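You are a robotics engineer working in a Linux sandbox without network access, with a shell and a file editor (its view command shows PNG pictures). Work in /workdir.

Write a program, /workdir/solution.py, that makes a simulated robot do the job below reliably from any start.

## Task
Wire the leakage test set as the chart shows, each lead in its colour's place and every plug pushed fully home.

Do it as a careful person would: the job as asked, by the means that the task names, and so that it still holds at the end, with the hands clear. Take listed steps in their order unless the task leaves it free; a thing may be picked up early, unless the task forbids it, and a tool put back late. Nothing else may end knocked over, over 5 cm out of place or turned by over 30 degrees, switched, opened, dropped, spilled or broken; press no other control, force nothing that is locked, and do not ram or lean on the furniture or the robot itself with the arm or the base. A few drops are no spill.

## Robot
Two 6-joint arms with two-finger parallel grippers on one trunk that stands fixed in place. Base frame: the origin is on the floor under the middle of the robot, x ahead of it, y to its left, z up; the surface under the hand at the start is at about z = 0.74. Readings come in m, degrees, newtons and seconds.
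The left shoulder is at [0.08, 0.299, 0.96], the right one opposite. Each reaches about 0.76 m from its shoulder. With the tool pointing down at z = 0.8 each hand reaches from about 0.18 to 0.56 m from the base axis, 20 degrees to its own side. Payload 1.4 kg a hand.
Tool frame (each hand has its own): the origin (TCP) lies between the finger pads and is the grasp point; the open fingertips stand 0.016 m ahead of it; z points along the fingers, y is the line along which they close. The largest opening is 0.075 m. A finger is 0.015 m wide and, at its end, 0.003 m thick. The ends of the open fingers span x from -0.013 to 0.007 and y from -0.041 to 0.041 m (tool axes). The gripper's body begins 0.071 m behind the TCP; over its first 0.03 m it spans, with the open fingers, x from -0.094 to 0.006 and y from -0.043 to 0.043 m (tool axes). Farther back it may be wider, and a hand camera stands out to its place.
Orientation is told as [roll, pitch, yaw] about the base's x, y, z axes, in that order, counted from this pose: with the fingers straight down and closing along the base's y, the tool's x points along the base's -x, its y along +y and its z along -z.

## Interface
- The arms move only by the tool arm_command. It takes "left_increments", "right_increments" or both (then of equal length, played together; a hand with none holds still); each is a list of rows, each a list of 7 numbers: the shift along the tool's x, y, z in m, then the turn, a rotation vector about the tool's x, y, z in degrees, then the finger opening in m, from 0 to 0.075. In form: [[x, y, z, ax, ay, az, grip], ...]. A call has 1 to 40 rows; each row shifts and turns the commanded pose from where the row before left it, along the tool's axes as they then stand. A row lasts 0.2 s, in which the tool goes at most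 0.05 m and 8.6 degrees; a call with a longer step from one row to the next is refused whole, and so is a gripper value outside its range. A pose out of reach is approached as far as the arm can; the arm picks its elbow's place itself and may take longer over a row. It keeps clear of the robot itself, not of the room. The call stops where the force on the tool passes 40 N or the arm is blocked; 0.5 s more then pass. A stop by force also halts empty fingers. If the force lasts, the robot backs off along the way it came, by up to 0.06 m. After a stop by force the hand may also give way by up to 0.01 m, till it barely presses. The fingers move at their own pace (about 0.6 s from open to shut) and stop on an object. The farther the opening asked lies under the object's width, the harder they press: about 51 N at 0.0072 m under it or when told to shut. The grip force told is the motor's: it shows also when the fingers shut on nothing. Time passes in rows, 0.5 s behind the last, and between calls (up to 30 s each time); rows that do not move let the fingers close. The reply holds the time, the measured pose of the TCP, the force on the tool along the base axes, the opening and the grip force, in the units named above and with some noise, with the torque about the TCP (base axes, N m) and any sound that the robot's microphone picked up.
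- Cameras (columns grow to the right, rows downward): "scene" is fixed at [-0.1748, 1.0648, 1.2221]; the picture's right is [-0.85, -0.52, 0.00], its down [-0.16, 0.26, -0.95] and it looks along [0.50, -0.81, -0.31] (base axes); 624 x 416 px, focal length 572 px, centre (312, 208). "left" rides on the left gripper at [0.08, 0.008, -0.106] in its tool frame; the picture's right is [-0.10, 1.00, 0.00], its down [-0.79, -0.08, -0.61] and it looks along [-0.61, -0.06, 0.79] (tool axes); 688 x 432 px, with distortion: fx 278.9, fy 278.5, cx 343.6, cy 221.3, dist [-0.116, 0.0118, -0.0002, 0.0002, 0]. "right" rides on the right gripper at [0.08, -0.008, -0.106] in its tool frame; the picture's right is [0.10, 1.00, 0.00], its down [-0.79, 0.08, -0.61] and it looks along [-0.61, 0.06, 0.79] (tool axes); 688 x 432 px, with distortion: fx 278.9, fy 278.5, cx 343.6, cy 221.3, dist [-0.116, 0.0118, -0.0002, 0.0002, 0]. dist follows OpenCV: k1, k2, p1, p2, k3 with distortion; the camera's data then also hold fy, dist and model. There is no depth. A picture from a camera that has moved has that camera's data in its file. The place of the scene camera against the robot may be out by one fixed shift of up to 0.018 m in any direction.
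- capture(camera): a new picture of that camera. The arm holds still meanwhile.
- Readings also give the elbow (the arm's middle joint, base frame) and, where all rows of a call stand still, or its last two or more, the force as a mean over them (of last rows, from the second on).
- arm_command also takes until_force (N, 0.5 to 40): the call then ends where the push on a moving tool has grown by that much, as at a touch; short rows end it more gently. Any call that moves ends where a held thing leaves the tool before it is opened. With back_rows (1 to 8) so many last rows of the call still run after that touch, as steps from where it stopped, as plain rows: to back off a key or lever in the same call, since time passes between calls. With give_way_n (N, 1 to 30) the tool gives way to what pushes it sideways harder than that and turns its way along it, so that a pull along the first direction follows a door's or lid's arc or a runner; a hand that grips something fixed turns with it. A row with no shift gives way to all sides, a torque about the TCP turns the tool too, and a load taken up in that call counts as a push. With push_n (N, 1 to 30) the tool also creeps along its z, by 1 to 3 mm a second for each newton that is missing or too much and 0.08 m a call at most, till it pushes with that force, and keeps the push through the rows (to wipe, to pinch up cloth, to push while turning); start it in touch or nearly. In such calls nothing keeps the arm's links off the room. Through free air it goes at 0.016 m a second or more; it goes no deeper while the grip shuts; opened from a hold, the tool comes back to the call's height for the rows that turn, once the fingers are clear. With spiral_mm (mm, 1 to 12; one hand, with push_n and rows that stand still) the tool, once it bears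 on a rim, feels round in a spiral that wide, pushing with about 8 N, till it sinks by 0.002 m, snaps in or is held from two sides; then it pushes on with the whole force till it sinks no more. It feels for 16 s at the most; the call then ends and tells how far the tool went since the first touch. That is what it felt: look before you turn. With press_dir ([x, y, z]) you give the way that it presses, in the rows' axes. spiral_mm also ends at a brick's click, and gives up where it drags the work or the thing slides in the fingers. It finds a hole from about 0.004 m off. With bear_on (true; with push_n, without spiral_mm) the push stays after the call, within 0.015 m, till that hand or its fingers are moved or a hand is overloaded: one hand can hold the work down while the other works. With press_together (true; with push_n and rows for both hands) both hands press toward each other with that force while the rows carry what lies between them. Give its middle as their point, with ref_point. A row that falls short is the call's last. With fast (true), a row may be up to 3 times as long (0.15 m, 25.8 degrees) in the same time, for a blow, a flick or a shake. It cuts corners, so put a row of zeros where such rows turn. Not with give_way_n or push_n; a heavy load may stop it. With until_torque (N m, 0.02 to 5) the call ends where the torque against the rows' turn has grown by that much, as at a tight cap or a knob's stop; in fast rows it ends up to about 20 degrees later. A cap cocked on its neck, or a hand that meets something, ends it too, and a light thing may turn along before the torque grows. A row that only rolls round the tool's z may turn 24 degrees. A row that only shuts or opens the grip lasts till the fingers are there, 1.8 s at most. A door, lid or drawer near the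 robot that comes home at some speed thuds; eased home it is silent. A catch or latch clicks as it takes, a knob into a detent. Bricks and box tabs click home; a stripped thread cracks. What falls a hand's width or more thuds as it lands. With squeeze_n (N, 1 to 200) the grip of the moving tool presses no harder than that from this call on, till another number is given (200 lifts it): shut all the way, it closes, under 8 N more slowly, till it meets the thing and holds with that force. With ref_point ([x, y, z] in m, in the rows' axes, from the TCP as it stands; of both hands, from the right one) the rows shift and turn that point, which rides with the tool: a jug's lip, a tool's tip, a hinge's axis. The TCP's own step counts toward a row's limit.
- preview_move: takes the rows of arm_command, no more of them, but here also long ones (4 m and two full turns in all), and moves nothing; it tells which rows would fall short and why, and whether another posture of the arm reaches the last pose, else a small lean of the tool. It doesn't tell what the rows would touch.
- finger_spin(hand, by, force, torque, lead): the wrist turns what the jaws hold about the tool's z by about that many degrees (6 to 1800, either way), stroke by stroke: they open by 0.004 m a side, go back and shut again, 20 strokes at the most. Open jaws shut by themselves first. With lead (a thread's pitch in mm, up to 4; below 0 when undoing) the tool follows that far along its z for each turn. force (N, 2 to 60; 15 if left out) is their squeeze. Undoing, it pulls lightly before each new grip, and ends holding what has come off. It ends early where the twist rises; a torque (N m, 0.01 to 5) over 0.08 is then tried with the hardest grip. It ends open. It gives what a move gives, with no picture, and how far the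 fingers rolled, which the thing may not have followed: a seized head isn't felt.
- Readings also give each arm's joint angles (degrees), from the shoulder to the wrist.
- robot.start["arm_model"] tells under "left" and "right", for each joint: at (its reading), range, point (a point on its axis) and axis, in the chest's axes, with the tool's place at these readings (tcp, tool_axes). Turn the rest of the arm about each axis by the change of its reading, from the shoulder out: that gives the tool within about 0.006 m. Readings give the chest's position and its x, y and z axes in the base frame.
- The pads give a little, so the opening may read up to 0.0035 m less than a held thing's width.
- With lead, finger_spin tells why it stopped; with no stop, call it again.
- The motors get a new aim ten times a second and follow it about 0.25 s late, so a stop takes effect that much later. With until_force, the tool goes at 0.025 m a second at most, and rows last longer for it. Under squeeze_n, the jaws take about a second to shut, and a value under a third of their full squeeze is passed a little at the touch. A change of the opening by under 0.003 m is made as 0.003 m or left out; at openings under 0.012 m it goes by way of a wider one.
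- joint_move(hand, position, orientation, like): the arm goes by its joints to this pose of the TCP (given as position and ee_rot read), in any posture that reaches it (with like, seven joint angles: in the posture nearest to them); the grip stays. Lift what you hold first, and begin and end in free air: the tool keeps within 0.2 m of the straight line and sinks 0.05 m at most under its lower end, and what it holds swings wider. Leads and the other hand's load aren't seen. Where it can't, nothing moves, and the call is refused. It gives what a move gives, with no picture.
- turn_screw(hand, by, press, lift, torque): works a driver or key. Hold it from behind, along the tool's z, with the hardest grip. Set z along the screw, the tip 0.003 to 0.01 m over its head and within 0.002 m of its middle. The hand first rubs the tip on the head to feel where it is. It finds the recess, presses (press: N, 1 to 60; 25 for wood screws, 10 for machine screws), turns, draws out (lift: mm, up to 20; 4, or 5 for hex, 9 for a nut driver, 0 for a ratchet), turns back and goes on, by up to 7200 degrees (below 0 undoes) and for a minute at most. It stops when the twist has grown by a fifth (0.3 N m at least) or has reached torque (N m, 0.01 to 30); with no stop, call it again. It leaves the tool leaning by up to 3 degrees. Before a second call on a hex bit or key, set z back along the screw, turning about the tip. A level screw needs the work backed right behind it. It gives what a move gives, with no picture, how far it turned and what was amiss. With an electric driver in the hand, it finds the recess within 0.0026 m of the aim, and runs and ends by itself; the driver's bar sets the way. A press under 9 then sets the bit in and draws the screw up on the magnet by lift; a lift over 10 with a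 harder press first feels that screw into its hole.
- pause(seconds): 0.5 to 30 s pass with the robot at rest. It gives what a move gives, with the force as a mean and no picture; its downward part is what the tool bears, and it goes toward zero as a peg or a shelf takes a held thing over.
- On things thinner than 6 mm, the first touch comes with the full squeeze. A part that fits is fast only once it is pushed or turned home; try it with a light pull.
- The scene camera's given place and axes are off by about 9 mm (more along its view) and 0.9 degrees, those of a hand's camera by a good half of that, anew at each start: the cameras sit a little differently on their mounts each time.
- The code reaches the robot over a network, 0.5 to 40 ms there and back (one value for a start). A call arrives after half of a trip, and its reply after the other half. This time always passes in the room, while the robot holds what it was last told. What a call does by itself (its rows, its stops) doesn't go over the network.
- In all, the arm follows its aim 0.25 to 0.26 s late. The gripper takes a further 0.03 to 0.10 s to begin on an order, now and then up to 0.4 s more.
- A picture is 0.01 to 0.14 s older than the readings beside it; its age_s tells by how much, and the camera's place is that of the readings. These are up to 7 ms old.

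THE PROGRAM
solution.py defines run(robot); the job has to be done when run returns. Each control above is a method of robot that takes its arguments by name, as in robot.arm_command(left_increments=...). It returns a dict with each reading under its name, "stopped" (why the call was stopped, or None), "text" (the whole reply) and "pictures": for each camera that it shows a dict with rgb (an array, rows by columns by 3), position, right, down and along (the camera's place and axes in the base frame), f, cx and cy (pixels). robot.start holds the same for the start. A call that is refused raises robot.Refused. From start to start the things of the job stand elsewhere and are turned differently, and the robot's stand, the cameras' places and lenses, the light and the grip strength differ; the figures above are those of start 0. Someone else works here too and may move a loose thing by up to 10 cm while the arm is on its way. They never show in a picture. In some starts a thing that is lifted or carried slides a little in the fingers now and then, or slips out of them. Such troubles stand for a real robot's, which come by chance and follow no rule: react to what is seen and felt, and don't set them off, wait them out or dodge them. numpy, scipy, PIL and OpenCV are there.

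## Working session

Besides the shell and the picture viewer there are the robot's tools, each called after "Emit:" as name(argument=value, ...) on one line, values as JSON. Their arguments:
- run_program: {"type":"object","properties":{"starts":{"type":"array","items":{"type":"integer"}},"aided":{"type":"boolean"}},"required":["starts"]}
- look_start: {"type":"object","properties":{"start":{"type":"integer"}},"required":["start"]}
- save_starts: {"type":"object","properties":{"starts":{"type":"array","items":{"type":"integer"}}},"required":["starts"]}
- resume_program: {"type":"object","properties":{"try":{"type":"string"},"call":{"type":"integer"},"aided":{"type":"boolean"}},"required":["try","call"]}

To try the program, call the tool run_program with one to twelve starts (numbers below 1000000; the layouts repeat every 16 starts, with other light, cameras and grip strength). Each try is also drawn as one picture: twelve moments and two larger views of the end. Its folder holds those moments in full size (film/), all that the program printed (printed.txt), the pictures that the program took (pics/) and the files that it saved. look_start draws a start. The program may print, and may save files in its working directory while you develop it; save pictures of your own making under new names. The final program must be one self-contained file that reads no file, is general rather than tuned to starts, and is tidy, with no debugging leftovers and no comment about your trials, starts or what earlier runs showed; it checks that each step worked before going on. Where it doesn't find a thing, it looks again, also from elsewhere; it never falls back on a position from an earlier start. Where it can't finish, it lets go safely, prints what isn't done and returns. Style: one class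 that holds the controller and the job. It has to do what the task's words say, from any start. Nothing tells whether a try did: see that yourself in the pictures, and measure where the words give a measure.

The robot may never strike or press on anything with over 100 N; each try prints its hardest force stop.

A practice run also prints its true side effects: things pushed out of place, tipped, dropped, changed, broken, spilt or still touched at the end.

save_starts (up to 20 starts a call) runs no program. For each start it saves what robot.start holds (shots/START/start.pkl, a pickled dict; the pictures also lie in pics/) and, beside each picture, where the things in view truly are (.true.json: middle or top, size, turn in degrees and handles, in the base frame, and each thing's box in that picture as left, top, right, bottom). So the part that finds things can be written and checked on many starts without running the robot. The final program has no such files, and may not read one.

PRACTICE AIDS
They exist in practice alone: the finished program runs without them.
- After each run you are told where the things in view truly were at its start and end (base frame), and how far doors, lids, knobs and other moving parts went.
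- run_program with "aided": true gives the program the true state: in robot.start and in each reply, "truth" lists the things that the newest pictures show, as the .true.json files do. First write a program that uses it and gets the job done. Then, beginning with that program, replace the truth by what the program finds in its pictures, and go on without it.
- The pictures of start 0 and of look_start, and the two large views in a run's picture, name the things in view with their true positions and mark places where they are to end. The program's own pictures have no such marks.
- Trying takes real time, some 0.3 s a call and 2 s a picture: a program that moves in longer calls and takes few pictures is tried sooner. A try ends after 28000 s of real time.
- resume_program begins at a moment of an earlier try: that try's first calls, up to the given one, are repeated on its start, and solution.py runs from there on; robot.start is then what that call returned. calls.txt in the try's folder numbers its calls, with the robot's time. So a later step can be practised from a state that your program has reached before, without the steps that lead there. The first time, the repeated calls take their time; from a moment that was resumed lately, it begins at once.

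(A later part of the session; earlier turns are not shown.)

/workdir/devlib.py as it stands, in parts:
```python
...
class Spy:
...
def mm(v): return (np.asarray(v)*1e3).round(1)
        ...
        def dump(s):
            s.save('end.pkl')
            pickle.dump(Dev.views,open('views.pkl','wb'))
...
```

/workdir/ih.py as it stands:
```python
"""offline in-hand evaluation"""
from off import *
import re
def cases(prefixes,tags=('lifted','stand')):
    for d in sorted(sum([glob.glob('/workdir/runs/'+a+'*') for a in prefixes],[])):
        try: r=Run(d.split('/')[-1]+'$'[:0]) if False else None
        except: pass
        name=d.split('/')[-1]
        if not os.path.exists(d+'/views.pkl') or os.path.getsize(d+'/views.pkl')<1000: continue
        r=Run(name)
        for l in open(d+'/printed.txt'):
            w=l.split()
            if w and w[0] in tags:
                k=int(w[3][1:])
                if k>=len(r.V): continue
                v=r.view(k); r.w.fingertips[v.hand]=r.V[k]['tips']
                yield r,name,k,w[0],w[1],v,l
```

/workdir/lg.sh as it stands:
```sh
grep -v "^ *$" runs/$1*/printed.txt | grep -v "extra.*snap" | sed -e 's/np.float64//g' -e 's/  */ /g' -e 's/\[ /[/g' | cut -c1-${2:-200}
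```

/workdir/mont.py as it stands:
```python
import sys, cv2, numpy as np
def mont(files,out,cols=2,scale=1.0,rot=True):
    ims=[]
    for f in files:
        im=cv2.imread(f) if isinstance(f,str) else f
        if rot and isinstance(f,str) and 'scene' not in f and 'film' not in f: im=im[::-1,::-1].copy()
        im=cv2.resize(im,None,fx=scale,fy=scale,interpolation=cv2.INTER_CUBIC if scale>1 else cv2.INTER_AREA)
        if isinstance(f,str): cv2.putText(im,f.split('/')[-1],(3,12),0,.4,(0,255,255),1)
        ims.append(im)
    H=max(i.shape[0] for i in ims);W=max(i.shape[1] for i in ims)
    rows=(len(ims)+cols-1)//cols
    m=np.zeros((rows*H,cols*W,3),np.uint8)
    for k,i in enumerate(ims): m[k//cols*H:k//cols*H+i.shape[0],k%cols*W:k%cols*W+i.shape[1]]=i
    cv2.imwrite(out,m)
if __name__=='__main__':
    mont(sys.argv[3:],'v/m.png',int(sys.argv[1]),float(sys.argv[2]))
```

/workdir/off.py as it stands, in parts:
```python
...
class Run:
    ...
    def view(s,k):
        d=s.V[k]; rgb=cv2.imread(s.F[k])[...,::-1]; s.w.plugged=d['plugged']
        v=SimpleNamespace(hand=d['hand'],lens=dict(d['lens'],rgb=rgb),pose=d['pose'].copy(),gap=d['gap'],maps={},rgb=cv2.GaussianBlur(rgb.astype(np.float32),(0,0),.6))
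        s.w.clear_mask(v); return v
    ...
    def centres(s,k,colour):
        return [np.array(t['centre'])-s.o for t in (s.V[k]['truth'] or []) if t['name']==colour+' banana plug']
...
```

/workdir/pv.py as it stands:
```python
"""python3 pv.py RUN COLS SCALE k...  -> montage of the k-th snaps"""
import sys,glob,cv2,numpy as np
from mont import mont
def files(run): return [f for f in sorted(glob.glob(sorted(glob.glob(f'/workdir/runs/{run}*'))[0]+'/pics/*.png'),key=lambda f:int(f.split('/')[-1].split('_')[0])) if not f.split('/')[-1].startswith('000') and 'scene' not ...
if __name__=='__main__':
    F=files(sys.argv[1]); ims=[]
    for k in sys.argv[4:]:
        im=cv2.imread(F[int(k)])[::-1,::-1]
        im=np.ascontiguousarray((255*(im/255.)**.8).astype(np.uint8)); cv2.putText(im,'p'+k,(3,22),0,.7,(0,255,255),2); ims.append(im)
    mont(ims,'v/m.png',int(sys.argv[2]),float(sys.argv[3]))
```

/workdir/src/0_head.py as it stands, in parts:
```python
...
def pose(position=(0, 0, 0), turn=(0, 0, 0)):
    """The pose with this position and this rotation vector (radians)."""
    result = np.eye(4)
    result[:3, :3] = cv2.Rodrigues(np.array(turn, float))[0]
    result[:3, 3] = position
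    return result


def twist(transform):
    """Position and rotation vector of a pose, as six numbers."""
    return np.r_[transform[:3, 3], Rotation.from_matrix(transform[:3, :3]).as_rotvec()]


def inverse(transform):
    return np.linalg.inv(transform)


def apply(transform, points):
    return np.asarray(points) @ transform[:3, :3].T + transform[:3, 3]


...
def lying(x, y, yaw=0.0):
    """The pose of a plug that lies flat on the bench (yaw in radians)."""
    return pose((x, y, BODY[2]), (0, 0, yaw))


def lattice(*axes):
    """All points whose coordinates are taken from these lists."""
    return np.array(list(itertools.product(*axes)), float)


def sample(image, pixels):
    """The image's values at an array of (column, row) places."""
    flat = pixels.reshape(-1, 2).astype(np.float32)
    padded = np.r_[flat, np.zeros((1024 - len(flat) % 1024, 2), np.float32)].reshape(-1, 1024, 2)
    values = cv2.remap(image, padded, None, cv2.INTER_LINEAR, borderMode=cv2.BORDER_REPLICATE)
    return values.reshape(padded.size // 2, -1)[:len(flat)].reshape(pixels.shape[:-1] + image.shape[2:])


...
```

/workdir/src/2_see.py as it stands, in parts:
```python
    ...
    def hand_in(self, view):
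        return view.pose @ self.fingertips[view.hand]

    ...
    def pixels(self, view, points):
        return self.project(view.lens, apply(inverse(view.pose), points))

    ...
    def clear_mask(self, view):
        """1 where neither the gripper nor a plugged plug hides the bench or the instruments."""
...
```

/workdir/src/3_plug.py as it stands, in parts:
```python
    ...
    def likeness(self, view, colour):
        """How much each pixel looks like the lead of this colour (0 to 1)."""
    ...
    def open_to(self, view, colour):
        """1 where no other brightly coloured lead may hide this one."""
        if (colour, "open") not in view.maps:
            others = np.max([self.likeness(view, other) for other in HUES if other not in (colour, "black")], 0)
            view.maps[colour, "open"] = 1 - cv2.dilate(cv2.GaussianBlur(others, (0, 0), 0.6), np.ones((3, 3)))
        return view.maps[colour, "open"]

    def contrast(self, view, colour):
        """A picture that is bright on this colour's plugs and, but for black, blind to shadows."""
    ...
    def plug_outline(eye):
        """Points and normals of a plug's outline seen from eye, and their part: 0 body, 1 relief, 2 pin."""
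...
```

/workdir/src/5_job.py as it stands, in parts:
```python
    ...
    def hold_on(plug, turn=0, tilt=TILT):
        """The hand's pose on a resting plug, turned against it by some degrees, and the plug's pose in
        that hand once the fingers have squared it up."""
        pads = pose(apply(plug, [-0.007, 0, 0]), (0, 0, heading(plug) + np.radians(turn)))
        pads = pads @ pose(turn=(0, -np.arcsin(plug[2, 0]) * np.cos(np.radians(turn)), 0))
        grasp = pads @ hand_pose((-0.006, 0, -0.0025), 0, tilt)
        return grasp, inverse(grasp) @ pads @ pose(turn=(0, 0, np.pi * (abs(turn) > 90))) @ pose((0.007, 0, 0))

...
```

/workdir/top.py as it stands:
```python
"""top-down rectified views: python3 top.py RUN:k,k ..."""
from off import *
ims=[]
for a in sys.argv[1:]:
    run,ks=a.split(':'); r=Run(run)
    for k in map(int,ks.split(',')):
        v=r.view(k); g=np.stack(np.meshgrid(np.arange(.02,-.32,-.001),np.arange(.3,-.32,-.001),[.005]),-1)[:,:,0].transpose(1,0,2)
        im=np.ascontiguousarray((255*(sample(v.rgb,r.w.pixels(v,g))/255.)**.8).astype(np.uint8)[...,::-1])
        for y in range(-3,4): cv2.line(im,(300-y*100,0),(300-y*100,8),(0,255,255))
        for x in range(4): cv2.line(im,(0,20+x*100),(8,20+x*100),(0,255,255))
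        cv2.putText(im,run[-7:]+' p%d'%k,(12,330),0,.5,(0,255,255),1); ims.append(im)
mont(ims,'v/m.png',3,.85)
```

View /workdir/v/m.png

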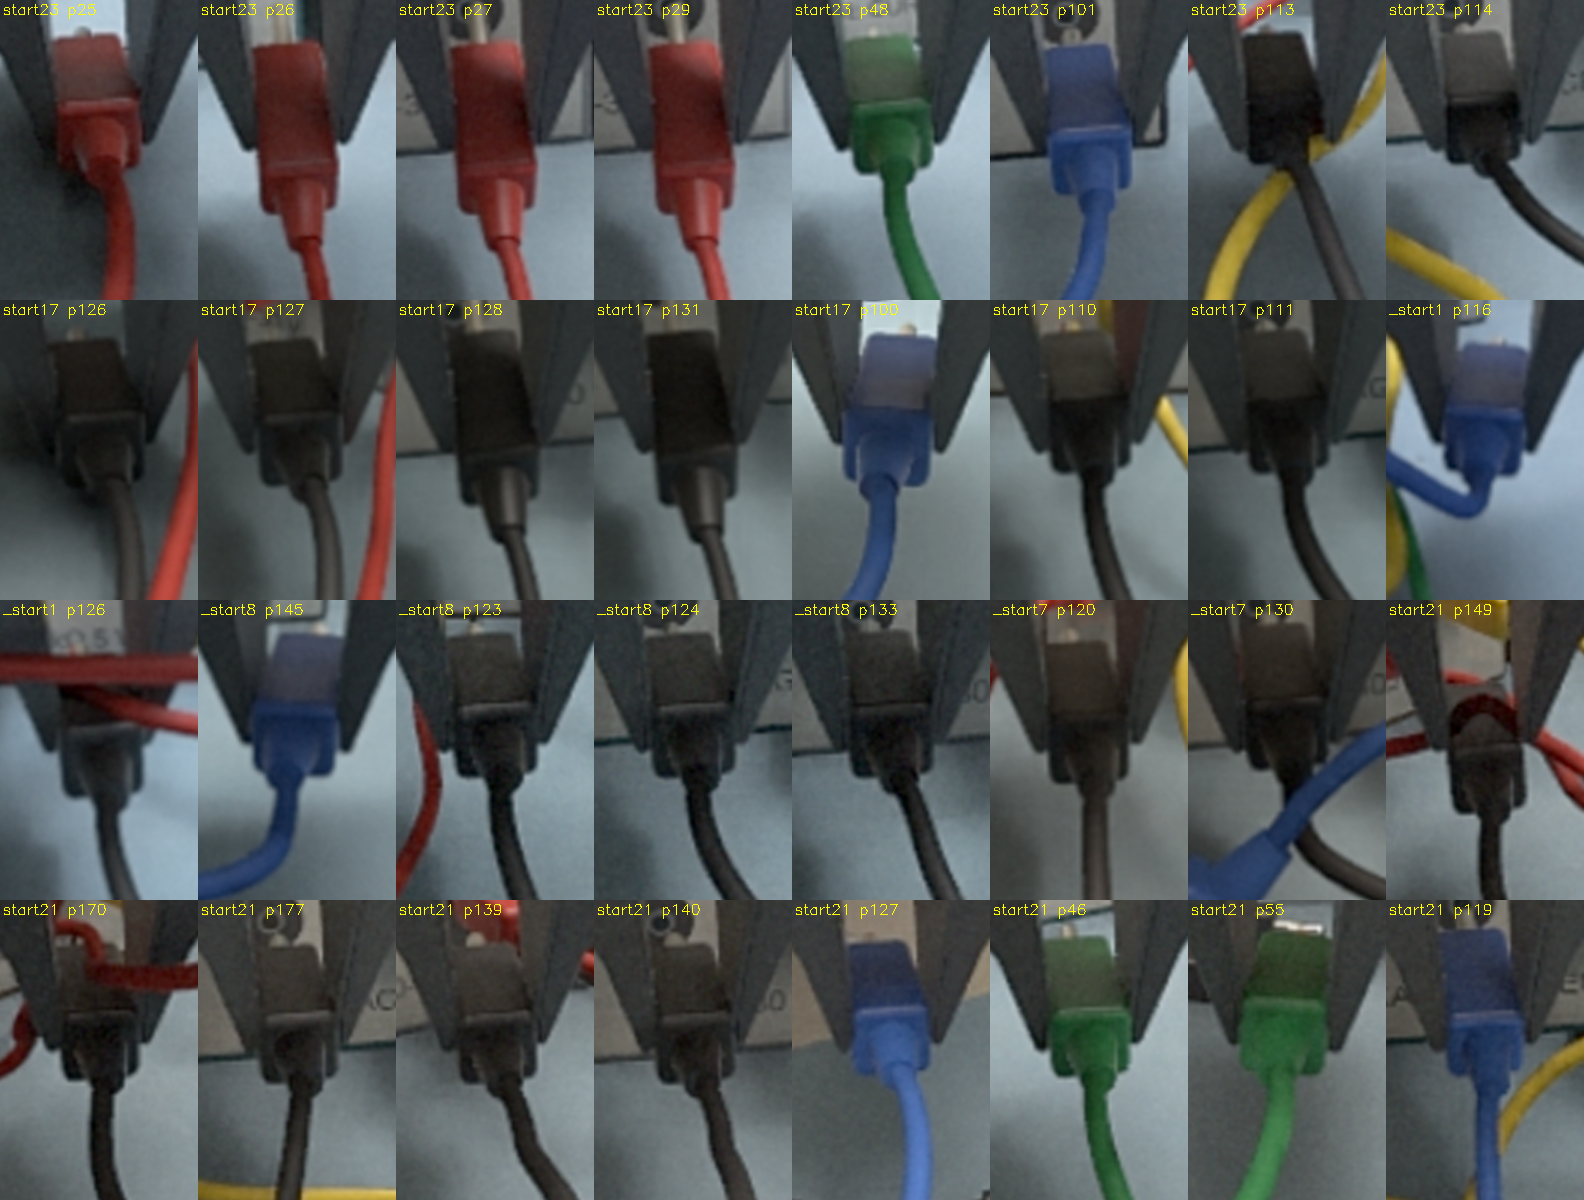

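```bash
cd /workdir; export OMP_NUM_THREADS=1; cat > mkih.py <<'E'
from ih import *
out=[]
for r,name,k,tag,c,v,l in cases(sys.argv[1:],('shut','lifted','stand','near')):
    w=r.w
    if 'err' not in l or v.gap<.011 or v.gap>.0155: continue
    base=w.hand_in(v)@w.hold_on(lying(0,0))[1]
    cs=r.centres(k,c); T=[t for t in r.V[k]['truth'] if t['name']==c+' banana plug']
    i=np.argmin([np.linalg.norm(x-apply(base,[.0085,0,0])) for x in cs])
    ce=apply(inverse(base),cs[i]+[.0005,.0005,0]); p=np.radians(90-T[i]['tilt'])+np.arcsin(base[2,0])
    true=pose(ce*[1,0,1],(0,p,0))@pose((-.0085,0,0))
    u=w.pixels(v,base[:3,3]); 
    lens=dict(v.lens); lens.pop('rgb')
    out.append(dict(name=name[-7:],run=name,k=k,tag=tag,c=c,true=true))
pickle.dump(out,open('ih.pkl','wb')); print(len(out))
E
python3 mkih.py 015; cat > t9.py <<'E'
from ih import *
def held_search(w,view,colour):
    base=w.hand_in(view)@w.hold_on(lying(0,0))[1]
    logs=np.log(view.rgb+10); gx,gy=np.gradient(logs,axis=1),np.gradient(logs,axis=0)
    drops=np.arange(-0.008,0.0061,0.00025); pitches=np.radians(np.arange(-48,21,1.5)); S=[]
    for pitch in pitches:
        plug=base@pose(turn=(0,pitch,0)); eye=apply(inverse(plug),view.pose[:3,3])
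        pts,nor,kind=w.plug_outline(eye)
        flat=(kind==0)&(np.abs(nor[:,1])<.75)
        rear=np.linspace([-.0150,-.005,.0066],[-.0150,.005,.0066],7)
        groups=[pts[flat&(pts[:,0]>0)],pts[flat&(pts[:,0]<0)],rear,pts[kind==1]]
        sc=0
        for g,grad,wt in zip(groups,(gy,gy,gy,gx),WT):
            if len(g)==0: continue
            px=w.pixels(view,apply(plug,g)+drops[:,None,None]*base[:3,2])
            e=np.linalg.norm(sample(grad,px),axis=-1)
            sc=sc+wt*(e/(e+T0)).mean(1)
        S.append(sc)
    S=np.array(S); i,j=np.unravel_index(S.argmax(),S.shape)
    return pose((0,0,drops[j]),(0,pitches[i],0)),S.max(),S
WT=(1,.7,.7,.5); T0=.15
if __name__=='__main__':
  D=pickle.load(open('ih.pkl','rb')); R={}; E=[]
  for d in D:
    r=R.get(d['run']) or R.setdefault(d['run'],Run(d['run'])); v=r.view(d['k']); r.w.fingertips[v.hand]=r.V[d['k']]['tips']
    est,s,S=held_search(r.w,v,d['c'])
    base=r.w.hand_in(v)@r.w.hold_on(lying(0,0))[1]; eye=apply(inverse(base),v.pose[:3,3])
    t=apply(d['true'],[PIN_TIP,0,0]); e=apply(est,[PIN_TIP,0,0]); sl=(t-eye)[2]/(t-eye)[0]
    perp=(e-t)[2]-sl*(e-t)[0]; dp=np.degrees(twist(est)[4]-twist(d['true'])[4])
    E.append((perp*1e3,dp,(e-t)[2]*1e3))
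    if abs(dp)>5 or abs(perp)>.002 or abs(twist(d['true'])[4])>.15: print(d['name'],d['k'],d['tag'],d['c'],'true',mm(d['true'][:3,3]),round(np.degrees(twist(d['true'])[4])),'perp %.1f dp %.0f s %.2f'%(perp*1e3,dp,s))
  E=np.array(E); print(len(E),np.median(E,0),1.48*np.median(np.abs(E-np.median(E,0)),0))
E
time python3 t9.py
```

```text
310
_start1 25 shut red true [ 0.9  0.  -2.6] -2 perp 2.5 dp -3 s 1.95
_start1 26 lifted red true [ 0.6  0.  -2.5] -2 perp 2.5 dp -2 s 1.88
_start1 37 near red true [-1.2  0.   1. ] 1 perp 2.9 dp -4 s 1.73
_start1 43 shut green true [ 0.4  0.  -0.8] 0 perp 8.2 dp -11 s 1.81
_start1 46 near green true [ 0.3  0.  -0.9] 0 perp 2.0 dp -3 s 1.62
_start1 50 near green true [-0.4  0.  -0.9] 0 perp 2.1 dp -3 s 1.67
_start1 65 shut yellow true [ 1.   0.  -1.9] -1 perp 2.3 dp -3 s 1.76
_start1 83 shut blue true [-0.1  0.  -0.7] 1 perp 2.6 dp -4 s 1.65
_start1 102 lifted blue true [ 1.1  0.  -1.7] 0 perp 2.1 dp 0 s 1.76
_start1 107 shut blue true [ 2.3  0.  -5.6] 1 perp 2.8 dp -1 s 1.75
_start1 108 lifted blue true [ 2.8  0.  -6.1] 1 perp 5.7 dp -4 s 1.94
_start1 115 shut blue true [-0.6  0.  -0.7] 1 perp 2.2 dp -4 s 1.93
_start1 116 lifted blue true [-1.6  0.  -1.3] 0 perp 2.3 dp -2 s 1.97
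_start1 118 near blue true [-0.8  0.   0.2] 1 perp 2.1 dp -4 s 1.79
_start1 119 near blue true [-0.6  0.   0.1] 1 perp 2.2 dp -4 s 1.81
_start1 125 shut black true [-3.6  0.  -3.2] 2 perp 20.4 dp -23 s 1.82
start17 44 shut green true [ 1.4  0.  -0.4] 0 perp 7.1 dp -9 s 1.58
start17 72 shut yellow true [ 0.   0.  -1.8] 1 perp 2.2 dp -1 s 1.79
start17 100 lifted blue true [-2.6  0.  -1.3] 0 perp 2.1 dp -2 s 1.92
start17 128 stand black true [-2.1  0.  -2. ] -18 perp -1.0 dp 2 s 1.67
start17 129 near black true [-1.8  0.  -1.9] -18 perp -1.9 dp 3 s 1.75
start17 130 near black true [-1.6  0.  -1.6] -18 perp -2.3 dp 3 s 1.76
start17 131 stand black true [-1.7  0.  -2.3] -18 perp -1.3 dp 3 s 1.92
start17 132 near black true [-1.2  0.  -1.9] -18 perp -1.7 dp 3 s 2.03
start17 133 near black true [-1.4  0.  -1.9] -18 perp -1.6 dp 3 s 2.04
start17 134 near black true [-1.6  0.  -1.6] -18 perp -0.3 dp -2 s 2.04
start21 26 shut red true [-0.1  0.  -0.3] 0 perp 2.3 dp -3 s 2.00
start21 30 near red true [0.1 0.  0.4] 0 perp 2.0 dp -3 s 1.90
start21 45 shut green true [-0.2  0.  -0.6] -1 perp 2.3 dp -4 s 1.86
start21 57 near green true [0.2 0.  0.4] 1 perp 2.6 dp -5 s 1.69
start21 66 near yellow true [-1.2  0.   0. ] 1 perp 3.1 dp -6 s 1.83
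start21 68 near yellow true [-0.6  0.  -0.4] 0 perp 2.9 dp -5 s 1.98
start21 70 near yellow true [-1.3  0.   0.6] 1 perp 2.0 dp -5 s 1.95
start21 71 near yellow true [-1.2  0.   0.2] 0 perp 2.2 dp -5 s 1.97
start21 72 near yellow true [-0.6  0.   0.3] 0 perp 2.2 dp -5 s 1.98
start21 78 shut yellow true [-1.6  0.  -2.5] 0 perp 4.0 dp -3 s 1.82
start21 90 stand blue true [ 0.1  0.  -0.1] -1 perp 9.0 dp -12 s 1.40
start21 105 shut blue true [-1.   0.   4.2] 0 perp 8.9 dp -12 s 2.05
start21 108 near blue true [-1.3  0.   4.5] 0 perp 2.3 dp -5 s 1.79
start21 131 near blue true [ 1.9  0.  -1.7] 1 perp 2.5 dp -4 s 1.78
start21 141 near black true [-0.7  0.   0.4] 0 perp -2.5 dp 2 s 1.79
start21 149 lifted black true [  2.4   0.  -10.9] 4 perp 3.3 dp -3 s 1.89
start21 175 shut black true [-1.2  0.  -1.7] 1 perp 2.4 dp -4 s 1.90
start23 25 shut red true [0.4 0.  0. ] 0 perp 2.0 dp -3 s 1.99
start23 26 lifted red true [ 0.2  0.  -5.8] -22 perp 2.6 dp -4 s 2.02
start23 27 stand red true [-0.4  0.  -4.7] -22 perp -1.4 dp 4 s 1.87
start23 28 near red true [-0.1  0.  -4.8] -21 perp -0.1 dp 2 s 1.79
start23 29 stand red true [-0.2  0.  -4.7] -22 perp -0.8 dp 2 s 1.89
start23 30 near red true [-0.6  0.  -4.4] -22 perp 0.5 dp -2 s 2.06
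start23 31 near red true [ 0.1  0.  -4.3] -21 perp 0.6 dp -3 s 2.06
start23 40 stand red true [-0.4  0.   0.5] 1 perp 3.1 dp -6 s 1.69
start23 41 near red true [-0.5  0.   0.2] 1 perp 2.8 dp -5 s 1.76
start23 58 stand green true [0.3 0.  0. ] 0 perp 2.7 dp -5 s 1.63
start23 59 near green true [0.1 0.  0.3] 0 perp 2.5 dp -5 s 1.58
start23 76 stand yellow true [-1.9  0.   0.7] 2 perp 2.2 dp -2 s 1.53
start23 81 near yellow true [-2.3  0.   0.9] 3 perp 3.4 dp -6 s 1.80
start23 82 near yellow true [-2.1  0.   1.7] 2 perp 1.9 dp -5 s 1.72
start23 121 shut black true [ 2.7  0.  -1. ] -1 perp 2.2 dp -2 s 1.87
start23 123 stand black true [ 3.4  0.  -0.1] -45 perp -2.8 dp 14 s 2.06
start23 124 near black true [3.7 0.  0.7] -44 perp -3.5 dp 13 s 2.05
_start7 27 lifted red true [ 0.4  0.  -0.3] -1 perp 2.2 dp -3 s 1.90
_start7 45 lifted green true [-0.1  0.  -0.2] -1 perp 5.9 dp -8 s 1.91
_start7 67 near yellow true [0.3 0.  0.2] 1 perp 2.0 dp -2 s 1.77
_start7 87 stand blue true [-0.5  0.   1.5] 1 perp 3.6 dp -6 s 1.72
_start7 128 shut black true [0.5 0.  1.3] -1 perp 10.0 dp -30 s 2.00
_start7 143 shut blue true [-29.3   0.   -3.9] 29 perp 31.6 dp -15 s 1.15
_start7 144 lifted blue true [-32.2   0.   -3.9] 23 perp 31.8 dp -16 s 1.22
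_start7 155 shut blue true [ 1.1  0.  -3.9] 0 perp 2.4 dp -1 s 1.79
_start7 156 lifted blue true [ 1.3  0.  -4. ] 0 perp 2.3 dp -1 s 1.88
_start8 28 stand red true [-1.5  0.  -1.2] 0 perp 2.6 dp -3 s 1.85
_start8 38 near red true [-0.3  0.   0.6] 1 perp 2.9 dp -4 s 1.92
_start8 44 shut green true [ 0.6  0.  -1.5] 0 perp 5.0 dp -8 s 1.89
_start8 73 lifted yellow true [ 1.7  0.  -0. ] -3 perp -2.0 dp 3 s 1.49
_start8 85 near blue true [-2.1  0.  -0.6] 1 perp 3.4 dp -4 s 1.74
_start8 123 lifted black true [-0.2  0.  -0.7] 1 perp 7.0 dp -8 s 2.19
_start8 132 lifted black true [-0.1  0.  -1. ] 0 perp 2.6 dp -3 s 2.00
_start8 144 shut blue true [-1.4  0.  -0.4] 1 perp 2.8 dp -4 s 1.86
310 [ 0.8654 -0.4394  0.8307] [1.2618 2.1874 1.3157]
real	0m31.452s
user	0m29.152s
sys	0m1.614s
```

```bash
cd /workdir; export OMP_NUM_THREADS=1; cat > t10.py <<'E'
from ih import *
D=pickle.load(open('ih.pkl','rb')); R={}; out=[]
drops=np.arange(-0.012,0.0061,0.00025); pitches=np.radians(np.arange(-51,22,1.5))
for d in D:
    r=R.get(d['run']) or R.setdefault(d['run'],Run(d['run'])); view=r.view(d['k']); w=r.w; w.fingertips[view.hand]=r.V[d['k']]['tips']
    base=w.hand_in(view)@w.hold_on(lying(0,0))[1]; eye0=apply(inverse(base),view.pose[:3,3])
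    logs=np.log(view.rgb+10); gx,gy=np.gradient(logs,axis=1),np.gradient(logs,axis=0)
    con=w.contrast(view,d['c'])/(view.rgb.mean(2)+10); cy=np.gradient(con,axis=0) if d['c']!='black' else -gy.mean(2)
    grey=logs.mean(2); ridge=2*grey-np.roll(grey,2,0)-np.roll(grey,-2,0)
    like=w.likeness(view,d['c'])
    F=np.zeros((len(pitches),len(drops),10),np.float32)
    for i,pitch in enumerate(pitches):
        plug=base@pose(turn=(0,pitch,0)); eye=apply(inverse(plug),view.pose[:3,3])
        pts,nor,kind=w.plug_outline(eye)
        flat=(kind==0)&(np.abs(nor[:,1])<.75)
        rear=np.linspace([-.0154,-.005,.0064],[-.0154,.005,.0064],7)
        P=lambda g:w.pixels(view,apply(plug,g)+drops[:,None,None]*base[:3,2])
        sat=lambda e,t=.15:(e/(np.abs(e)+t)).mean(1)
        fr,bo,re,rl=P(pts[flat&(pts[:,0]>0)]),P(pts[flat&(pts[:,0]<0)]),P(rear),P(pts[kind==1])
        N=lambda g,p:np.linalg.norm(sample(g,p),axis=-1)
        F[i,:,0]=sat(N(gy,fr)); F[i,:,1]=sat(N(gy,bo)); F[i,:,2]=sat(N(gy,re)); F[i,:,3]=sat(N(gx,rl))
        F[i,:,4]=sat(-sample(cy,fr),.08); F[i,:,5]=sat(sample(cy,bo),.08); F[i,:,6]=sat(sample(ridge,re),.15)
        F[i,:,7]=sat(sample(gy.mean(2),fr),.08); F[i,:,8]=sat(-sample(gy.mean(2),bo),.08)
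        F[i,:,9]=sample(like,P(lattice([.012,.014],[-.004,0,.004],[.007]))).mean(1)
    out.append(dict(d,F=F.astype(np.float16),eye=eye0))
pickle.dump((out,drops,pitches),open('ihF.pkl','wb'))
E
time python3 t10.py; cat > t11.py <<'E'
from off import *
D,drops,pitches=pickle.load(open('ihF.pkl','rb'))
D=[d for d in D if abs(d['true'][0,3])<.01]
def ev(W,pen,show=False,soft=6):
    E=[]
    for d in D:
        S=d['F'].astype(np.float32)@np.array(W,np.float32)-pen*(np.minimum(1,np.abs(np.degrees(pitches))/soft))[:,None]
        i,j=np.unravel_index(S.argmax(),S.shape); est=pose((0,0,drops[j]),(0,pitches[i],0))
        t=apply(d['true'],[PIN_TIP,0,0]); e=apply(est,[PIN_TIP,0,0]); sl=(t-d['eye'])[2]/(t-d['eye'])[0]
        perp=(e-t)[2]-sl*(e-t)[0]; dp=np.degrees(pitches[i]-twist(d['true'])[4]); E.append((perp*1e3,dp,(e-t)[2]*1e3))
        if show and (abs(dp)>5 or abs(perp)>.0025): print(d['name'],d['k'],d['tag'],d['c'],'true',mm(d['true'][:3,3]),round(np.degrees(twist(d['true'])[4])),'perp %.1f dp %.0f s %.2f'%(perp*1e3,dp,S.max()))
    E=np.array(E); m=np.median(E,0); print(W,pen,m.round(2),(1.48*np.median(np.abs(E-m),0)).round(2),'out',(np.abs(E[:,0]-m[0])>2).sum(),(np.abs(E[:,1])>6).sum())
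if __name__=='__main__':
  for W in ((1,.7,.7,.5,0,0,0,0,0,0),(0,0,0,.5,1,1,1,0,0,0),(0,0,0,0,1,1,1,0,0,0),(0,0,0,.5,.5,1,1,.5,0,0),(1,1,0,.5,0,0,1,0,0,0),(.5,.5,0,.5,.5,.5,1,0,0,0),(.5,.5,0,.5,.5,.5,.5,0,0,0),(0,0,0,.5,1,1,0,0,0,0),(0,0,0,.5,0,0,1,1,1,0)):
    for pen in (0,.2): ev(W,pen)
E
python3 t11.py
```

```text
(1, 0.7, 0.7, 0.5, 0, 0, 0, 0, 0, 0) 0 [ 0.98 -1.61  0.96] [1.   2.15 1.13] out 38 17
(1, 0.7, 0.7, 0.5, 0, 0, 0, 0, 0, 0) 0.2 [ 0.7  -0.73  0.69] [0.84 1.56 0.9 ] out 19 5
(0, 0, 0, 0.5, 1, 1, 1, 0, 0, 0) 0 [ 0.51 -0.32  0.48] [1.2  1.5  1.31] out 35 7
(0, 0, 0, 0.5, 1, 1, 1, 0, 0, 0) 0.2 [ 0.4  -0.25  0.4 ] [0.87 1.05 1.05] out 24 5
(0, 0, 0, 0, 1, 1, 1, 0, 0, 0) 0 [ 0.34 -0.19  0.38] [1.33 1.7  1.41] out 34 9
(0, 0, 0, 0, 1, 1, 1, 0, 0, 0) 0.2 [ 0.36 -0.2   0.35] [0.87 1.13 1.03] out 25 5
(0, 0, 0, 0.5, 0.5, 1, 1, 0.5, 0, 0) 0 [-0.54  0.76 -0.58] [1.42 1.61 1.5 ] out 50 18
(0, 0, 0, 0.5, 0.5, 1, 1, 0.5, 0, 0) 0.2 [-0.28  0.52 -0.31] [1.32 1.38 1.32] out 34 8
(1, 1, 0, 0.5, 0, 0, 1, 0, 0, 0) 0 [ 0.66 -0.41  0.68] [0.89 1.11 1.04] out 28 11
(1, 1, 0, 0.5, 0, 0, 1, 0, 0, 0) 0.2 [ 0.49 -0.38  0.52] [0.8  0.8  0.94] out 17 5
(0.5, 0.5, 0, 0.5, 0.5, 0.5, 1, 0, 0, 0) 0 [ 0.56 -0.36  0.57] [1.03 1.35 1.1 ] out 30 7
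(0.5, 0.5, 0, 0.5, 0.5, 0.5, 1, 0, 0, 0) 0.2 [ 0.42 -0.3   0.44] [0.81 0.84 0.99] out 16 3
(0.5, 0.5, 0, 0.5, 0.5, 0.5, 0.5, 0, 0, 0) 0 [ 0.74 -0.43  0.76] [0.95 1.33 1.01] out 29 8
(0.5, 0.5, 0, 0.5, 0.5, 0.5, 0.5, 0, 0, 0) 0.2 [ 0.45 -0.34  0.47] [0.79 0.79 1.02] out 14 6
(0, 0, 0, 0.5, 1, 1, 0, 0, 0, 0) 0 [ 0.56 -0.37  0.57] [1.01 1.91 1.06] out 41 22
(0, 0, 0, 0.5, 1, 1, 0, 0, 0, 0) 0.2 [ 0.36 -0.25  0.34] [0.81 0.94 0.96] out 16 7
(0, 0, 0, 0.5, 0, 0, 1, 1, 1, 0) 0 [-0.75  0.95 -0.86] [2.04 2.48 2.37] out 119 86
(0, 0, 0, 0.5, 0, 0, 1, 1, 1, 0) 0.2 [-0.39  0.55 -0.52] [1.76 1.73 1.95] out 87 57
real	3m12.479s
user	3m5.706s
sys	0m1.488s
```

```bash
cd /workdir; export OMP_NUM_THREADS=1; python3 - <<'E'
from t11 import *
ev((1,1,0,.5,0,0,1,0,0,0),.25,True)
ev((.5,.5,0,.5,.5,.5,1,0,0,0),.25,True)
E
```

```text
_start1 107 shut blue true [ 2.3  0.  -5.6] 1 perp 3.8 dp -1 s 2.15
_start1 108 lifted blue true [ 2.8  0.  -6.1] 1 perp 3.8 dp -1 s 2.42
_start1 125 shut black true [-3.6  0.  -3.2] 2 perp 21.0 dp -24 s 1.97
start17 83 lifted blue true [ 1.4  0.  -2.3] -3 perp -10.4 dp 15 s 1.72
start17 112 near black true [0.7 0.  0.4] 0 perp -11.8 dp 15 s 1.60
start21 78 shut yellow true [-1.6  0.  -2.5] 0 perp 2.8 dp -0 s 2.19
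start21 149 lifted black true [  2.4   0.  -10.9] 4 perp 3.1 dp -3 s 2.49
start23 123 stand black true [ 3.4  0.  -0.1] -45 perp -1.9 dp 11 s 2.24
start23 124 near black true [3.7 0.  0.7] -44 perp 1.7 dp -5 s 2.10
(1, 1, 0, 0.5, 0, 0, 1, 0, 0, 0) 0.25 [ 0.47 -0.35  0.49] [0.81 0.83 0.98] out 13 4
_start1 107 shut blue true [ 2.3  0.  -5.6] 1 perp 3.8 dp -1 s 2.07
_start1 108 lifted blue true [ 2.8  0.  -6.1] 1 perp 3.8 dp -1 s 2.21
_start1 125 shut black true [-3.6  0.  -3.2] 2 perp -8.9 dp 10 s 1.89
start17 66 near yellow true [ 0.9  0.  -1.3] -2 perp 2.6 dp -4 s 1.68
start17 112 near black true [0.7 0.  0.4] 0 perp -11.8 dp 15 s 1.57
start21 78 shut yellow true [-1.6  0.  -2.5] 0 perp 2.8 dp -0 s 2.05
start21 149 lifted black true [  2.4   0.  -10.9] 4 perp 3.1 dp -3 s 2.48
start23 114 stand black true [ 6.6  0.  -1.2] -1 perp -2.1 dp 5 s 1.88
start23 123 stand black true [ 3.4  0.  -0.1] -45 perp -1.9 dp 11 s 2.25
start23 124 near black true [3.7 0.  0.7] -44 perp 1.7 dp -5 s 2.11
(0.5, 0.5, 0, 0.5, 0.5, 0.5, 1, 0, 0, 0) 0.25 [ 0.42 -0.29  0.43] [0.8  0.82 0.97] out 15 3
```

```bash
cd /workdir; export OMP_NUM_THREADS=1; cat > t12.py <<'E'
from t11 import *
R={}; L=[]
W=np.array((1,1,0,.5,0,0,1,0,0,0),np.float32)
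for d in D:
    if d['tag'] not in('lifted','stand'): continue
    r=R.get(d['run']) or R.setdefault(d['run'],Run(d['run'])); view=r.view(d['k']); w=r.w; w.fingertips[view.hand]=r.V[d['k']]['tips']
    S=d['F'].astype(np.float32)@W-.25*(np.minimum(1,np.abs(np.degrees(pitches))/6))[:,None]
    i,j=np.unravel_index(S.argmax(),S.shape); plug=w.hand_in(view)@w.hold_on(lying(0,0))[1]@pose((0,0,drops[j]),(0,pitches[i],0))
    logs=np.log(view.rgb+10); g=np.linalg.norm(np.concatenate(np.gradient(logs,axis=(0,1)),-1),axis=-1)
    top=lattice(np.linspace(-.011,.011,9),np.linspace(-.004,.004,11),[.007]); px=w.pixels(view,apply(plug,top))
    e=sample(g,px); L.append((np.percentile(e,80),(e>.15).mean(),1-sample(w.open_to(view,d['c']),px).mean(),d['name'],d['k'],d['c']))
for l in sorted(L)[::-1][:26]: print('%.2f %.2f %.2f'%l[:3],*l[3:])
print(len(L)); print([l[3:] for l in L if l[2]>.1])
E
python3 t12.py
```

```text
0.49 0.70 0.66 start21 149 black
0.48 0.59 0.00 start21 89 blue
0.38 0.57 0.92 _start1 126 black
0.30 0.66 0.43 _start8 94 blue
0.27 0.39 0.22 _start1 108 blue
0.23 0.45 0.53 start21 170 black
0.18 0.37 0.00 start21 99 blue
0.17 0.32 0.00 start21 90 blue
0.17 0.28 0.00 start21 96 blue
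0.16 0.21 0.00 start23 27 red
0.16 0.27 0.00 _start7 156 blue
0.16 0.26 0.01 _start8 132 black
0.15 0.20 0.00 _start7 54 green
0.14 0.17 0.00 _start1 84 blue
0.14 0.17 0.00 start23 67 yellow
0.14 0.16 0.00 _start8 65 yellow
0.14 0.16 0.00 _start7 65 yellow
0.13 0.16 0.00 start21 38 red
0.13 0.16 0.00 start23 29 red
0.13 0.15 0.00 start23 123 black
0.13 0.17 0.00 start21 93 blue
0.13 0.12 0.00 _start7 68 yellow
0.13 0.15 0.00 _start8 28 red
0.13 0.10 0.00 _start8 37 red
0.12 0.11 0.00 start17 83 blue
0.12 0.15 0.00 start17 27 red
138
[('_start1', 108, 'blue'), ('_start1', 126, 'black'), ('start21', 149, 'black'), ('start21', 170, 'black'), ('_start8', 94, 'blue')]
```

```bash
cd /workdir; export OMP_NUM_THREADS=1; sed -i 's/np.arange(.02,-.32,-.001)/np.arange(.02,-.42,-.001)/; s/for x in range(4)/for x in range(5)/; s/(12,330)/(12,430)/' top.py; python3 top.py 015_start7:18,20,81 015_start8:19,21,77
```

```text
(no output)
```

View /workdir/v/m.png

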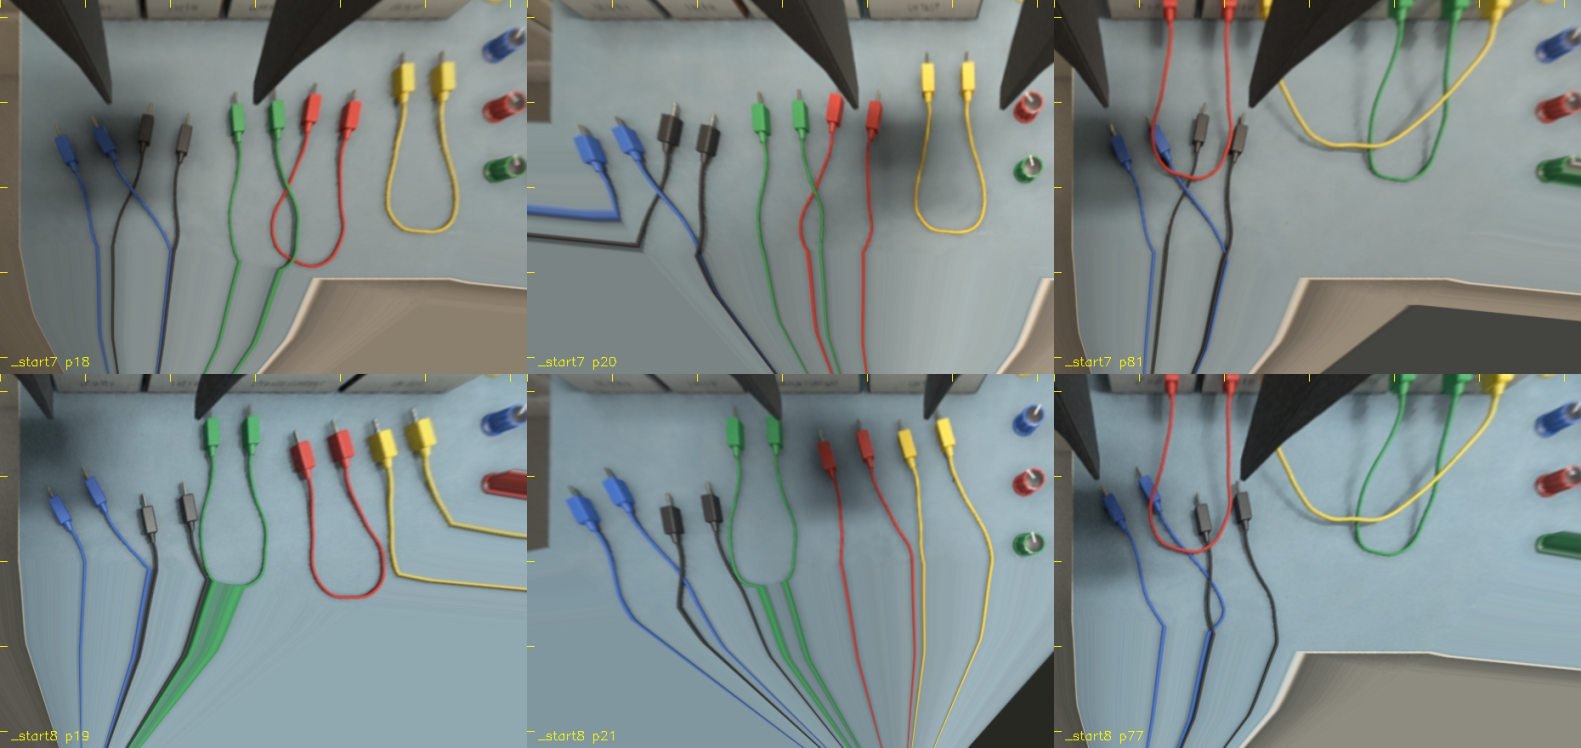

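```bash
cd /workdir; export OMP_NUM_THREADS=1; cat > t13.py <<'E'
from off import *
r=Run('015_start17'); w=r.w
V=[r.view(k) for k in range(114,124)]
for c in ('red','yellow','green','blue'):
    print(c)
    for x in (-.06,-.08,-.1,-.12,-.14,-.16,-.17,-.18,-.19,-.2):
        g=lattice([x],np.arange(-.25,.25,.001),np.arange(0,.08,.001)); tot=wt=0
        for v in V:
            px=w.pixels(v,g); s=sample(w.clear_mask(v),px); tot=tot+s*sample(w.likeness(v,c),px); wt=wt+s
        S=(tot/(wt+1)).reshape(500,80); out=[]
        for _ in range(2):
            i,j=np.unravel_index(S.argmax(),S.shape)
            if S[i,j]>.6: out.append((i-250,j))
            S[max(0,i-12):i+12]=0
        print('  ',x,[(int(a),int(b)) for a,b in sorted(out)])
E
python3 t13.py
```

```text
red
   -0.06 [(106, 36), (164, 36)]
   -0.08 [(102, 33), (167, 33)]
   -0.1 [(98, 25), (170, 25)]
   -0.12 [(94, 21), (174, 20)]
   -0.14 [(89, 15), (177, 16)]
   -0.16 [(92, 11), (174, 8)]
   -0.17 [(95, 9), (169, 11)]
   -0.18 [(102, 4), (158, 5)]
   -0.19 [(118, 6), (130, 5)]
   -0.2 []
yellow
   -0.06 [(-164, 36), (61, 36)]
   -0.08 [(-154, 28), (53, 29)]
   -0.1 [(-137, 23), (37, 19)]
   -0.12 [(-121, 14), (24, 15)]
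   -0.14 [(-100, 11), (9, 14)]
   -0.16 [(-55, 23), (-42, 26)]
   -0.17 []
   -0.18 []
   -0.19 []
   -0.2 []
green
   -0.06 [(-124, 37), (-70, 38)]
   -0.08 [(-127, 28), (-66, 31)]
   -0.1 [(-131, 19), (-59, 24)]
   -0.12 [(-55, 15)]
   -0.14 [(-133, 7), (-53, 11)]
   -0.16 [(-128, 4), (-55, 5)]
   -0.17 [(-126, 2), (-59, 2)]
   -0.18 [(-119, 3), (-62, 4)]
   -0.19 [(-103, 4), (-86, 5)]
   -0.2 [(-243, 43), (-231, 50)]
blue
   -0.06 [(-250, 29), (-205, 38)]
   -0.08 [(-181, 38), (-44, 38)]
   -0.1 [(-155, 42), (-94, 27)]
   -0.12 [(-139, 47), (-127, 24)]
   -0.14 [(-139, 25), (-127, 52)]
   -0.16 [(-133, 41), (-121, 55)]
   -0.17 []
   -0.18 []
   -0.19 []
   -0.2 []
```

```bash
cd /workdir; export OMP_NUM_THREADS=1; awk '$1>=396 && $1<=428' runs/015_start8/trace.txt | sed 's/  */ /g' | cut -c1-120; sh lg.sh 015_start8 150 | awk '/^blue 9 right/{c++} c==1' | head -8; python3 pv.py 015_start8 3 0.8 104 106 107
```

```text
397 660.9 r move<close_look<pick<advance 8 [-224.2 -300.5 182.7] [1 0 1] g24.0 
399 662.2 r set_grip<pick<advance<advance 2 [-224.2 -300.6 182.6] [1 0 0] g0.0 
400 663.0 r move<pick<advance<advance 28 [-224.2 -300.6 182.6] [ 1 -1 0] g0.0 
401 663.7 r move<settle<pick<advance 6 [-224.3 -300.6 182.6] [1 0 0] g0.0 
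402 664.4 r move<settle<pick<advance 6 [-224.3 -300.6 182.6] [0 0 0] g0.0 
403 665.1 r move<settle<pick<advance 6 [-224.3 -300.5 182.6] [ 0 0 -1] g0.0 
404 665.9 r move<settle<pick<advance 6 [-224.3 -300.5 182.6] [0 0 0] g0.0 
405 666.6 r move<settle<pick<advance 6 [-224.3 -300.5 182.6] [1 0 0] g0.0 
406 667.3 r move<settle<pick<advance 6 [-224.3 -300.5 182.6] [ 0 0 -1] g0.0 
407 668.1 r move<settle<pick<advance 6 [-224.3 -300.5 182.6] [-1 0 0] g0.0 
408 668.8 r move<settle<pick<advance 6 [-224.3 -300.5 182.6] [1 0 0] g0.0 
409 669.9 r set_grip<pick<advance<advance 2 [-224.3 -300.6 182.6] [0 0 0] g24.0 
411 671.4 r move<pick<advance<advance 46 [-223.9 -299.9 182. ] [0 0 0] g24.0 
412 672.1 r move<settle<pick<advance 7 [-223.9 -299.9 182. ] [0 0 0] g24.0 
413 672.8 r move<settle<pick<advance 7 [-223.9 -299.9 182. ] [-1 1 0] g24.0 
414 673.5 r move<settle<pick<advance 7 [-224. -299.9 182. ] [-1 0 0] g24.0 
415 674.3 r move<settle<pick<advance 7 [-224. -299.9 182. ] [0 0 1] g24.0 
416 675.0 r move<settle<pick<advance 7 [-224. -299.9 182. ] [0 0 0] g24.0 
417 675.7 r move<settle<pick<advance 7 [-224. -299.9 181.9] [0 0 0] g24.0 
418 676.4 r move<settle<pick<advance 7 [-224. -299.9 181.9] [-1 0 0] g24.0 
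419 677.2 r move<settle<pick<advance 7 [-224. -299.9 181.9] [-1 -2 0] g24.0 
420 678.3 r set_grip<pick<advance<advance 2 [-224. -300. 182.] [0 0 0] g0.0 
422 679.5 r set_grip<let_go<pick<advance 2 [-224. -300. 182.] [1 0 0] g24.0 
423 681.0 r move<shift<let_go<pick 7 [-228.7 -302.5 214.9] [ 0 1 -3] g24.0 
424 682.5 r move<travel<overview<locate 6 [-229. -301.8 214.7] [-2 -1 -4] g74.8 
426 683.5 r move<travel<overview<locate 8 [-228.9 -301.9 214.9] [-1 -1 -3] g74.8 
428 687.2 r move<travel<close_look<pick 8 [-228.9 -301.7 214.8] [ 1 -1 -2] g23.9 
blue 9 right 0 28 True
 flat blue n398 p106 [-134.5 -183.5 7. ] h-20 p-0.3 q1.000 gap24.0 err [3.5 1.7 -0. ] 0 tilt 90
 hover blue n398 p106 [-135.4 -184.3 9. ] h-16 p-6.5 q0.935 gap24.0 err [2.8 1.3 1.1] 4 tilt 90
 way [0. 0.02 0.02 0.04 0.04 0.04 0.04 0.04 0.05 0.05 0.03 0.05 0.04 0.07 0.05]
 seen blue n421 p107 [-209.7 -301.1 172.6] h-1 p-6.7 q0.000 gap0.0 err [-71.3 -113.3 164.6] 19 tilt 90
 shut blue n421 p107 [-209.7 -301.1 172.6] h-1 p-6.7 q0.181 gap0.0 err [-71.3 -113.3 164.6] 19 tilt 90
 found blue n427 p109 [-136.3 -183.6 7. ] h-19 p-0.5 q0.787 gap74.8 err [1.7 1.7 -0.1] 1 tilt 90
```

View /workdir/v/m.png

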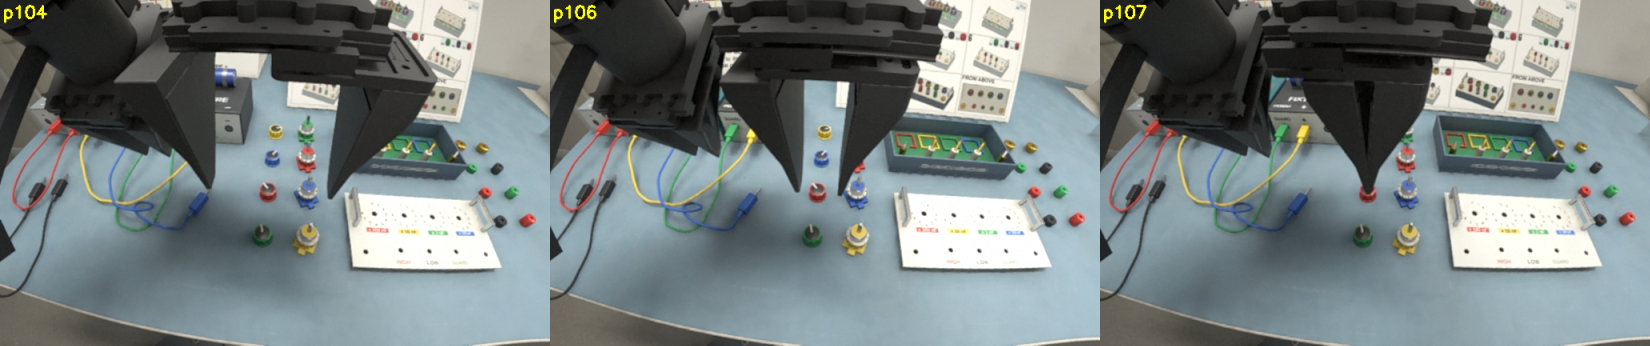

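```bash
cd /workdir; export OMP_NUM_THREADS=1; awk '$1>=378 && $1<=397' runs/015_start8/trace.txt | sed 's/  */ /g' | cut -c1-120; awk '$1>=500 && $1<=520' runs/015_start8/trace.txt | sed 's/  */ /g' | cut -c1-120;  grep -h " park<" runs/015_*/trace.txt | sed 's/  */ /g' | awk '{print $3,$6,$7,$8,$9}' | head -50 | column -c 200
```

```text
378 615.3 l set_grip<pick<advance<advance 2 [-107.7 201.5 6.4] [0 0 2] g12.7 
380 618.0 l move<shift<lift<advance 5 [-114.4 191.9 44.9] [ 0 0 -1] g12.7 
382 643.0 l move<carry<advance<advance 37 [-152.5 -179.1 36.5] [0 0 0] g12.7 
383 645.2 l move<travel<lay_down<advance 5 [-152.8 -179.9 9.2] [-2 2 1] g12.7 
384 646.1 l move<settle<lay_down<advance 2 [-153.3 -180.3 8. ] [-2 5 3] g12.7 
385 647.0 l move<settle<lay_down<advance 2 [-152.6 -180.1 7.9] [0 1 4] g12.7 
386 647.9 l move<settle<lay_down<advance 2 [-151.8 -179.6 7.3] [ 0 -2 9] g12.7 
387 648.9 l move<settle<lay_down<advance 2 [-151.8 -179.8 7.1] [ 1 -1 9] g12.7 
388 650.4 l set_grip<let_go<lay_down<advance 2 [-151.9 -180.4 8.3] [ 0 -1 1] g23.8 
389 652.3 l move<shift<let_go<lay_down 7 [-160.7 -177.6 58.2] [0 0 0] g23.8 
390 653.5 l park<use<overview<locate 18 [-160.3 -177.5 135.4] [ 0 0 -2] g23.8 
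391 655.6 r move<travel<overview<locate 10 [-224.3 -301.5 183.6] [0 0 1] g75.0 
393 656.6 r move<travel<overview<locate 8 [-224.3 -301.4 183.7] [0 0 0] g75.0 
395 660.1 r move<travel<close_look<pick 8 [-224.1 -300.5 182.7] [ 1 -1 2] g24.0 
397 660.9 r move<close_look<pick<advance 8 [-224.2 -300.5 182.7] [1 0 1] g24.0 
500 741.6 r move<settle<pick<advance 7 [-228.3 -302. 215.8] [ 0 0 -1] g24.0 
501 742.3 r move<settle<pick<advance 7 [-228.3 -302. 215.8] [ 1 -1 -1] g24.0 
502 743.1 r move<settle<pick<advance 7 [-228.3 -302. 215.8] [ 0 0 -1] g24.0 
503 743.8 r move<settle<pick<advance 7 [-228.3 -302. 215.8] [ 0 0 -1] g24.0 
504 744.5 r move<settle<pick<advance 7 [-228.4 -302. 215.8] [ 1 0 -1] g24.0 
505 745.2 r move<settle<pick<advance 7 [-228.4 -302. 215.8] [ 1 0 -1] g24.0 
506 746.4 r set_grip<pick<advance<advance 2 [-228.4 -301.7 215.7] [ 0 0 -1] g0.0 
508 747.5 r set_grip<let_go<pick<advance 2 [-228.4 -301.9 215.7] [ 0 -1 -1] g24.0 
509 748.3 r move<shift<let_go<pick 7 [-228.4 -301.9 215.7] [ 0 0 -2] g24.0 
510 749.8 r park<use<overview<locate 5 [-267.1 -447.8 237.9] [-3 2 -1] g24.0 
511 752.7 l move<travel<overview<locate 10 [-201.8 70.3 150. ] [ 2 -1 0] g74.8 
513 754.5 l move<travel<overview<locate 6 [-130.3 140.7 151.1] [-2 1 -1] g74.8 
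515 759.7 l move<travel<close_look<pick 8 [-143.2 19.4 86.9] [0 0 1] g24.2 
517 761.3 l move<close_look<pick<advance 5 [-150.4 78.3 53.7] [ 1 -1 0] g24.2 
519 762.7 l set_grip<pick<advance<advance 2 [-150.4 78.1 53.7] [0 0 1] g0.0 
520 764.6 l move<pick<advance<advance 7 [-149.4 62. 24.6] [0 0 1] g0.0 bash: column: command not found
```

```bash
cd /workdir; sed -n '386,393p' runs/015_start8/calls.txt | cut -c1-500; python3 - <<'E'
import pickle,numpy as np
s=pickle.load(open('runs/015_start8/end.pkl','rb'))
print(np.array(s['arm']['left']['range']))
E
```

```text
386 647.9 s arm_command
387 648.9 s arm_command
388 650.4 s arm_command
389 652.3 s arm_command
390 653.5 s arm_command
391 655.6 s arm_command
392 655.6 s capture
393 656.6 s arm_command
[[-148.  173.]
 [ -88.  118.]
 [   0.    0.]
 [   2.  175.]
 [ -88.   88.]
 [   2.  178.]
 [-118.  118.]]
```

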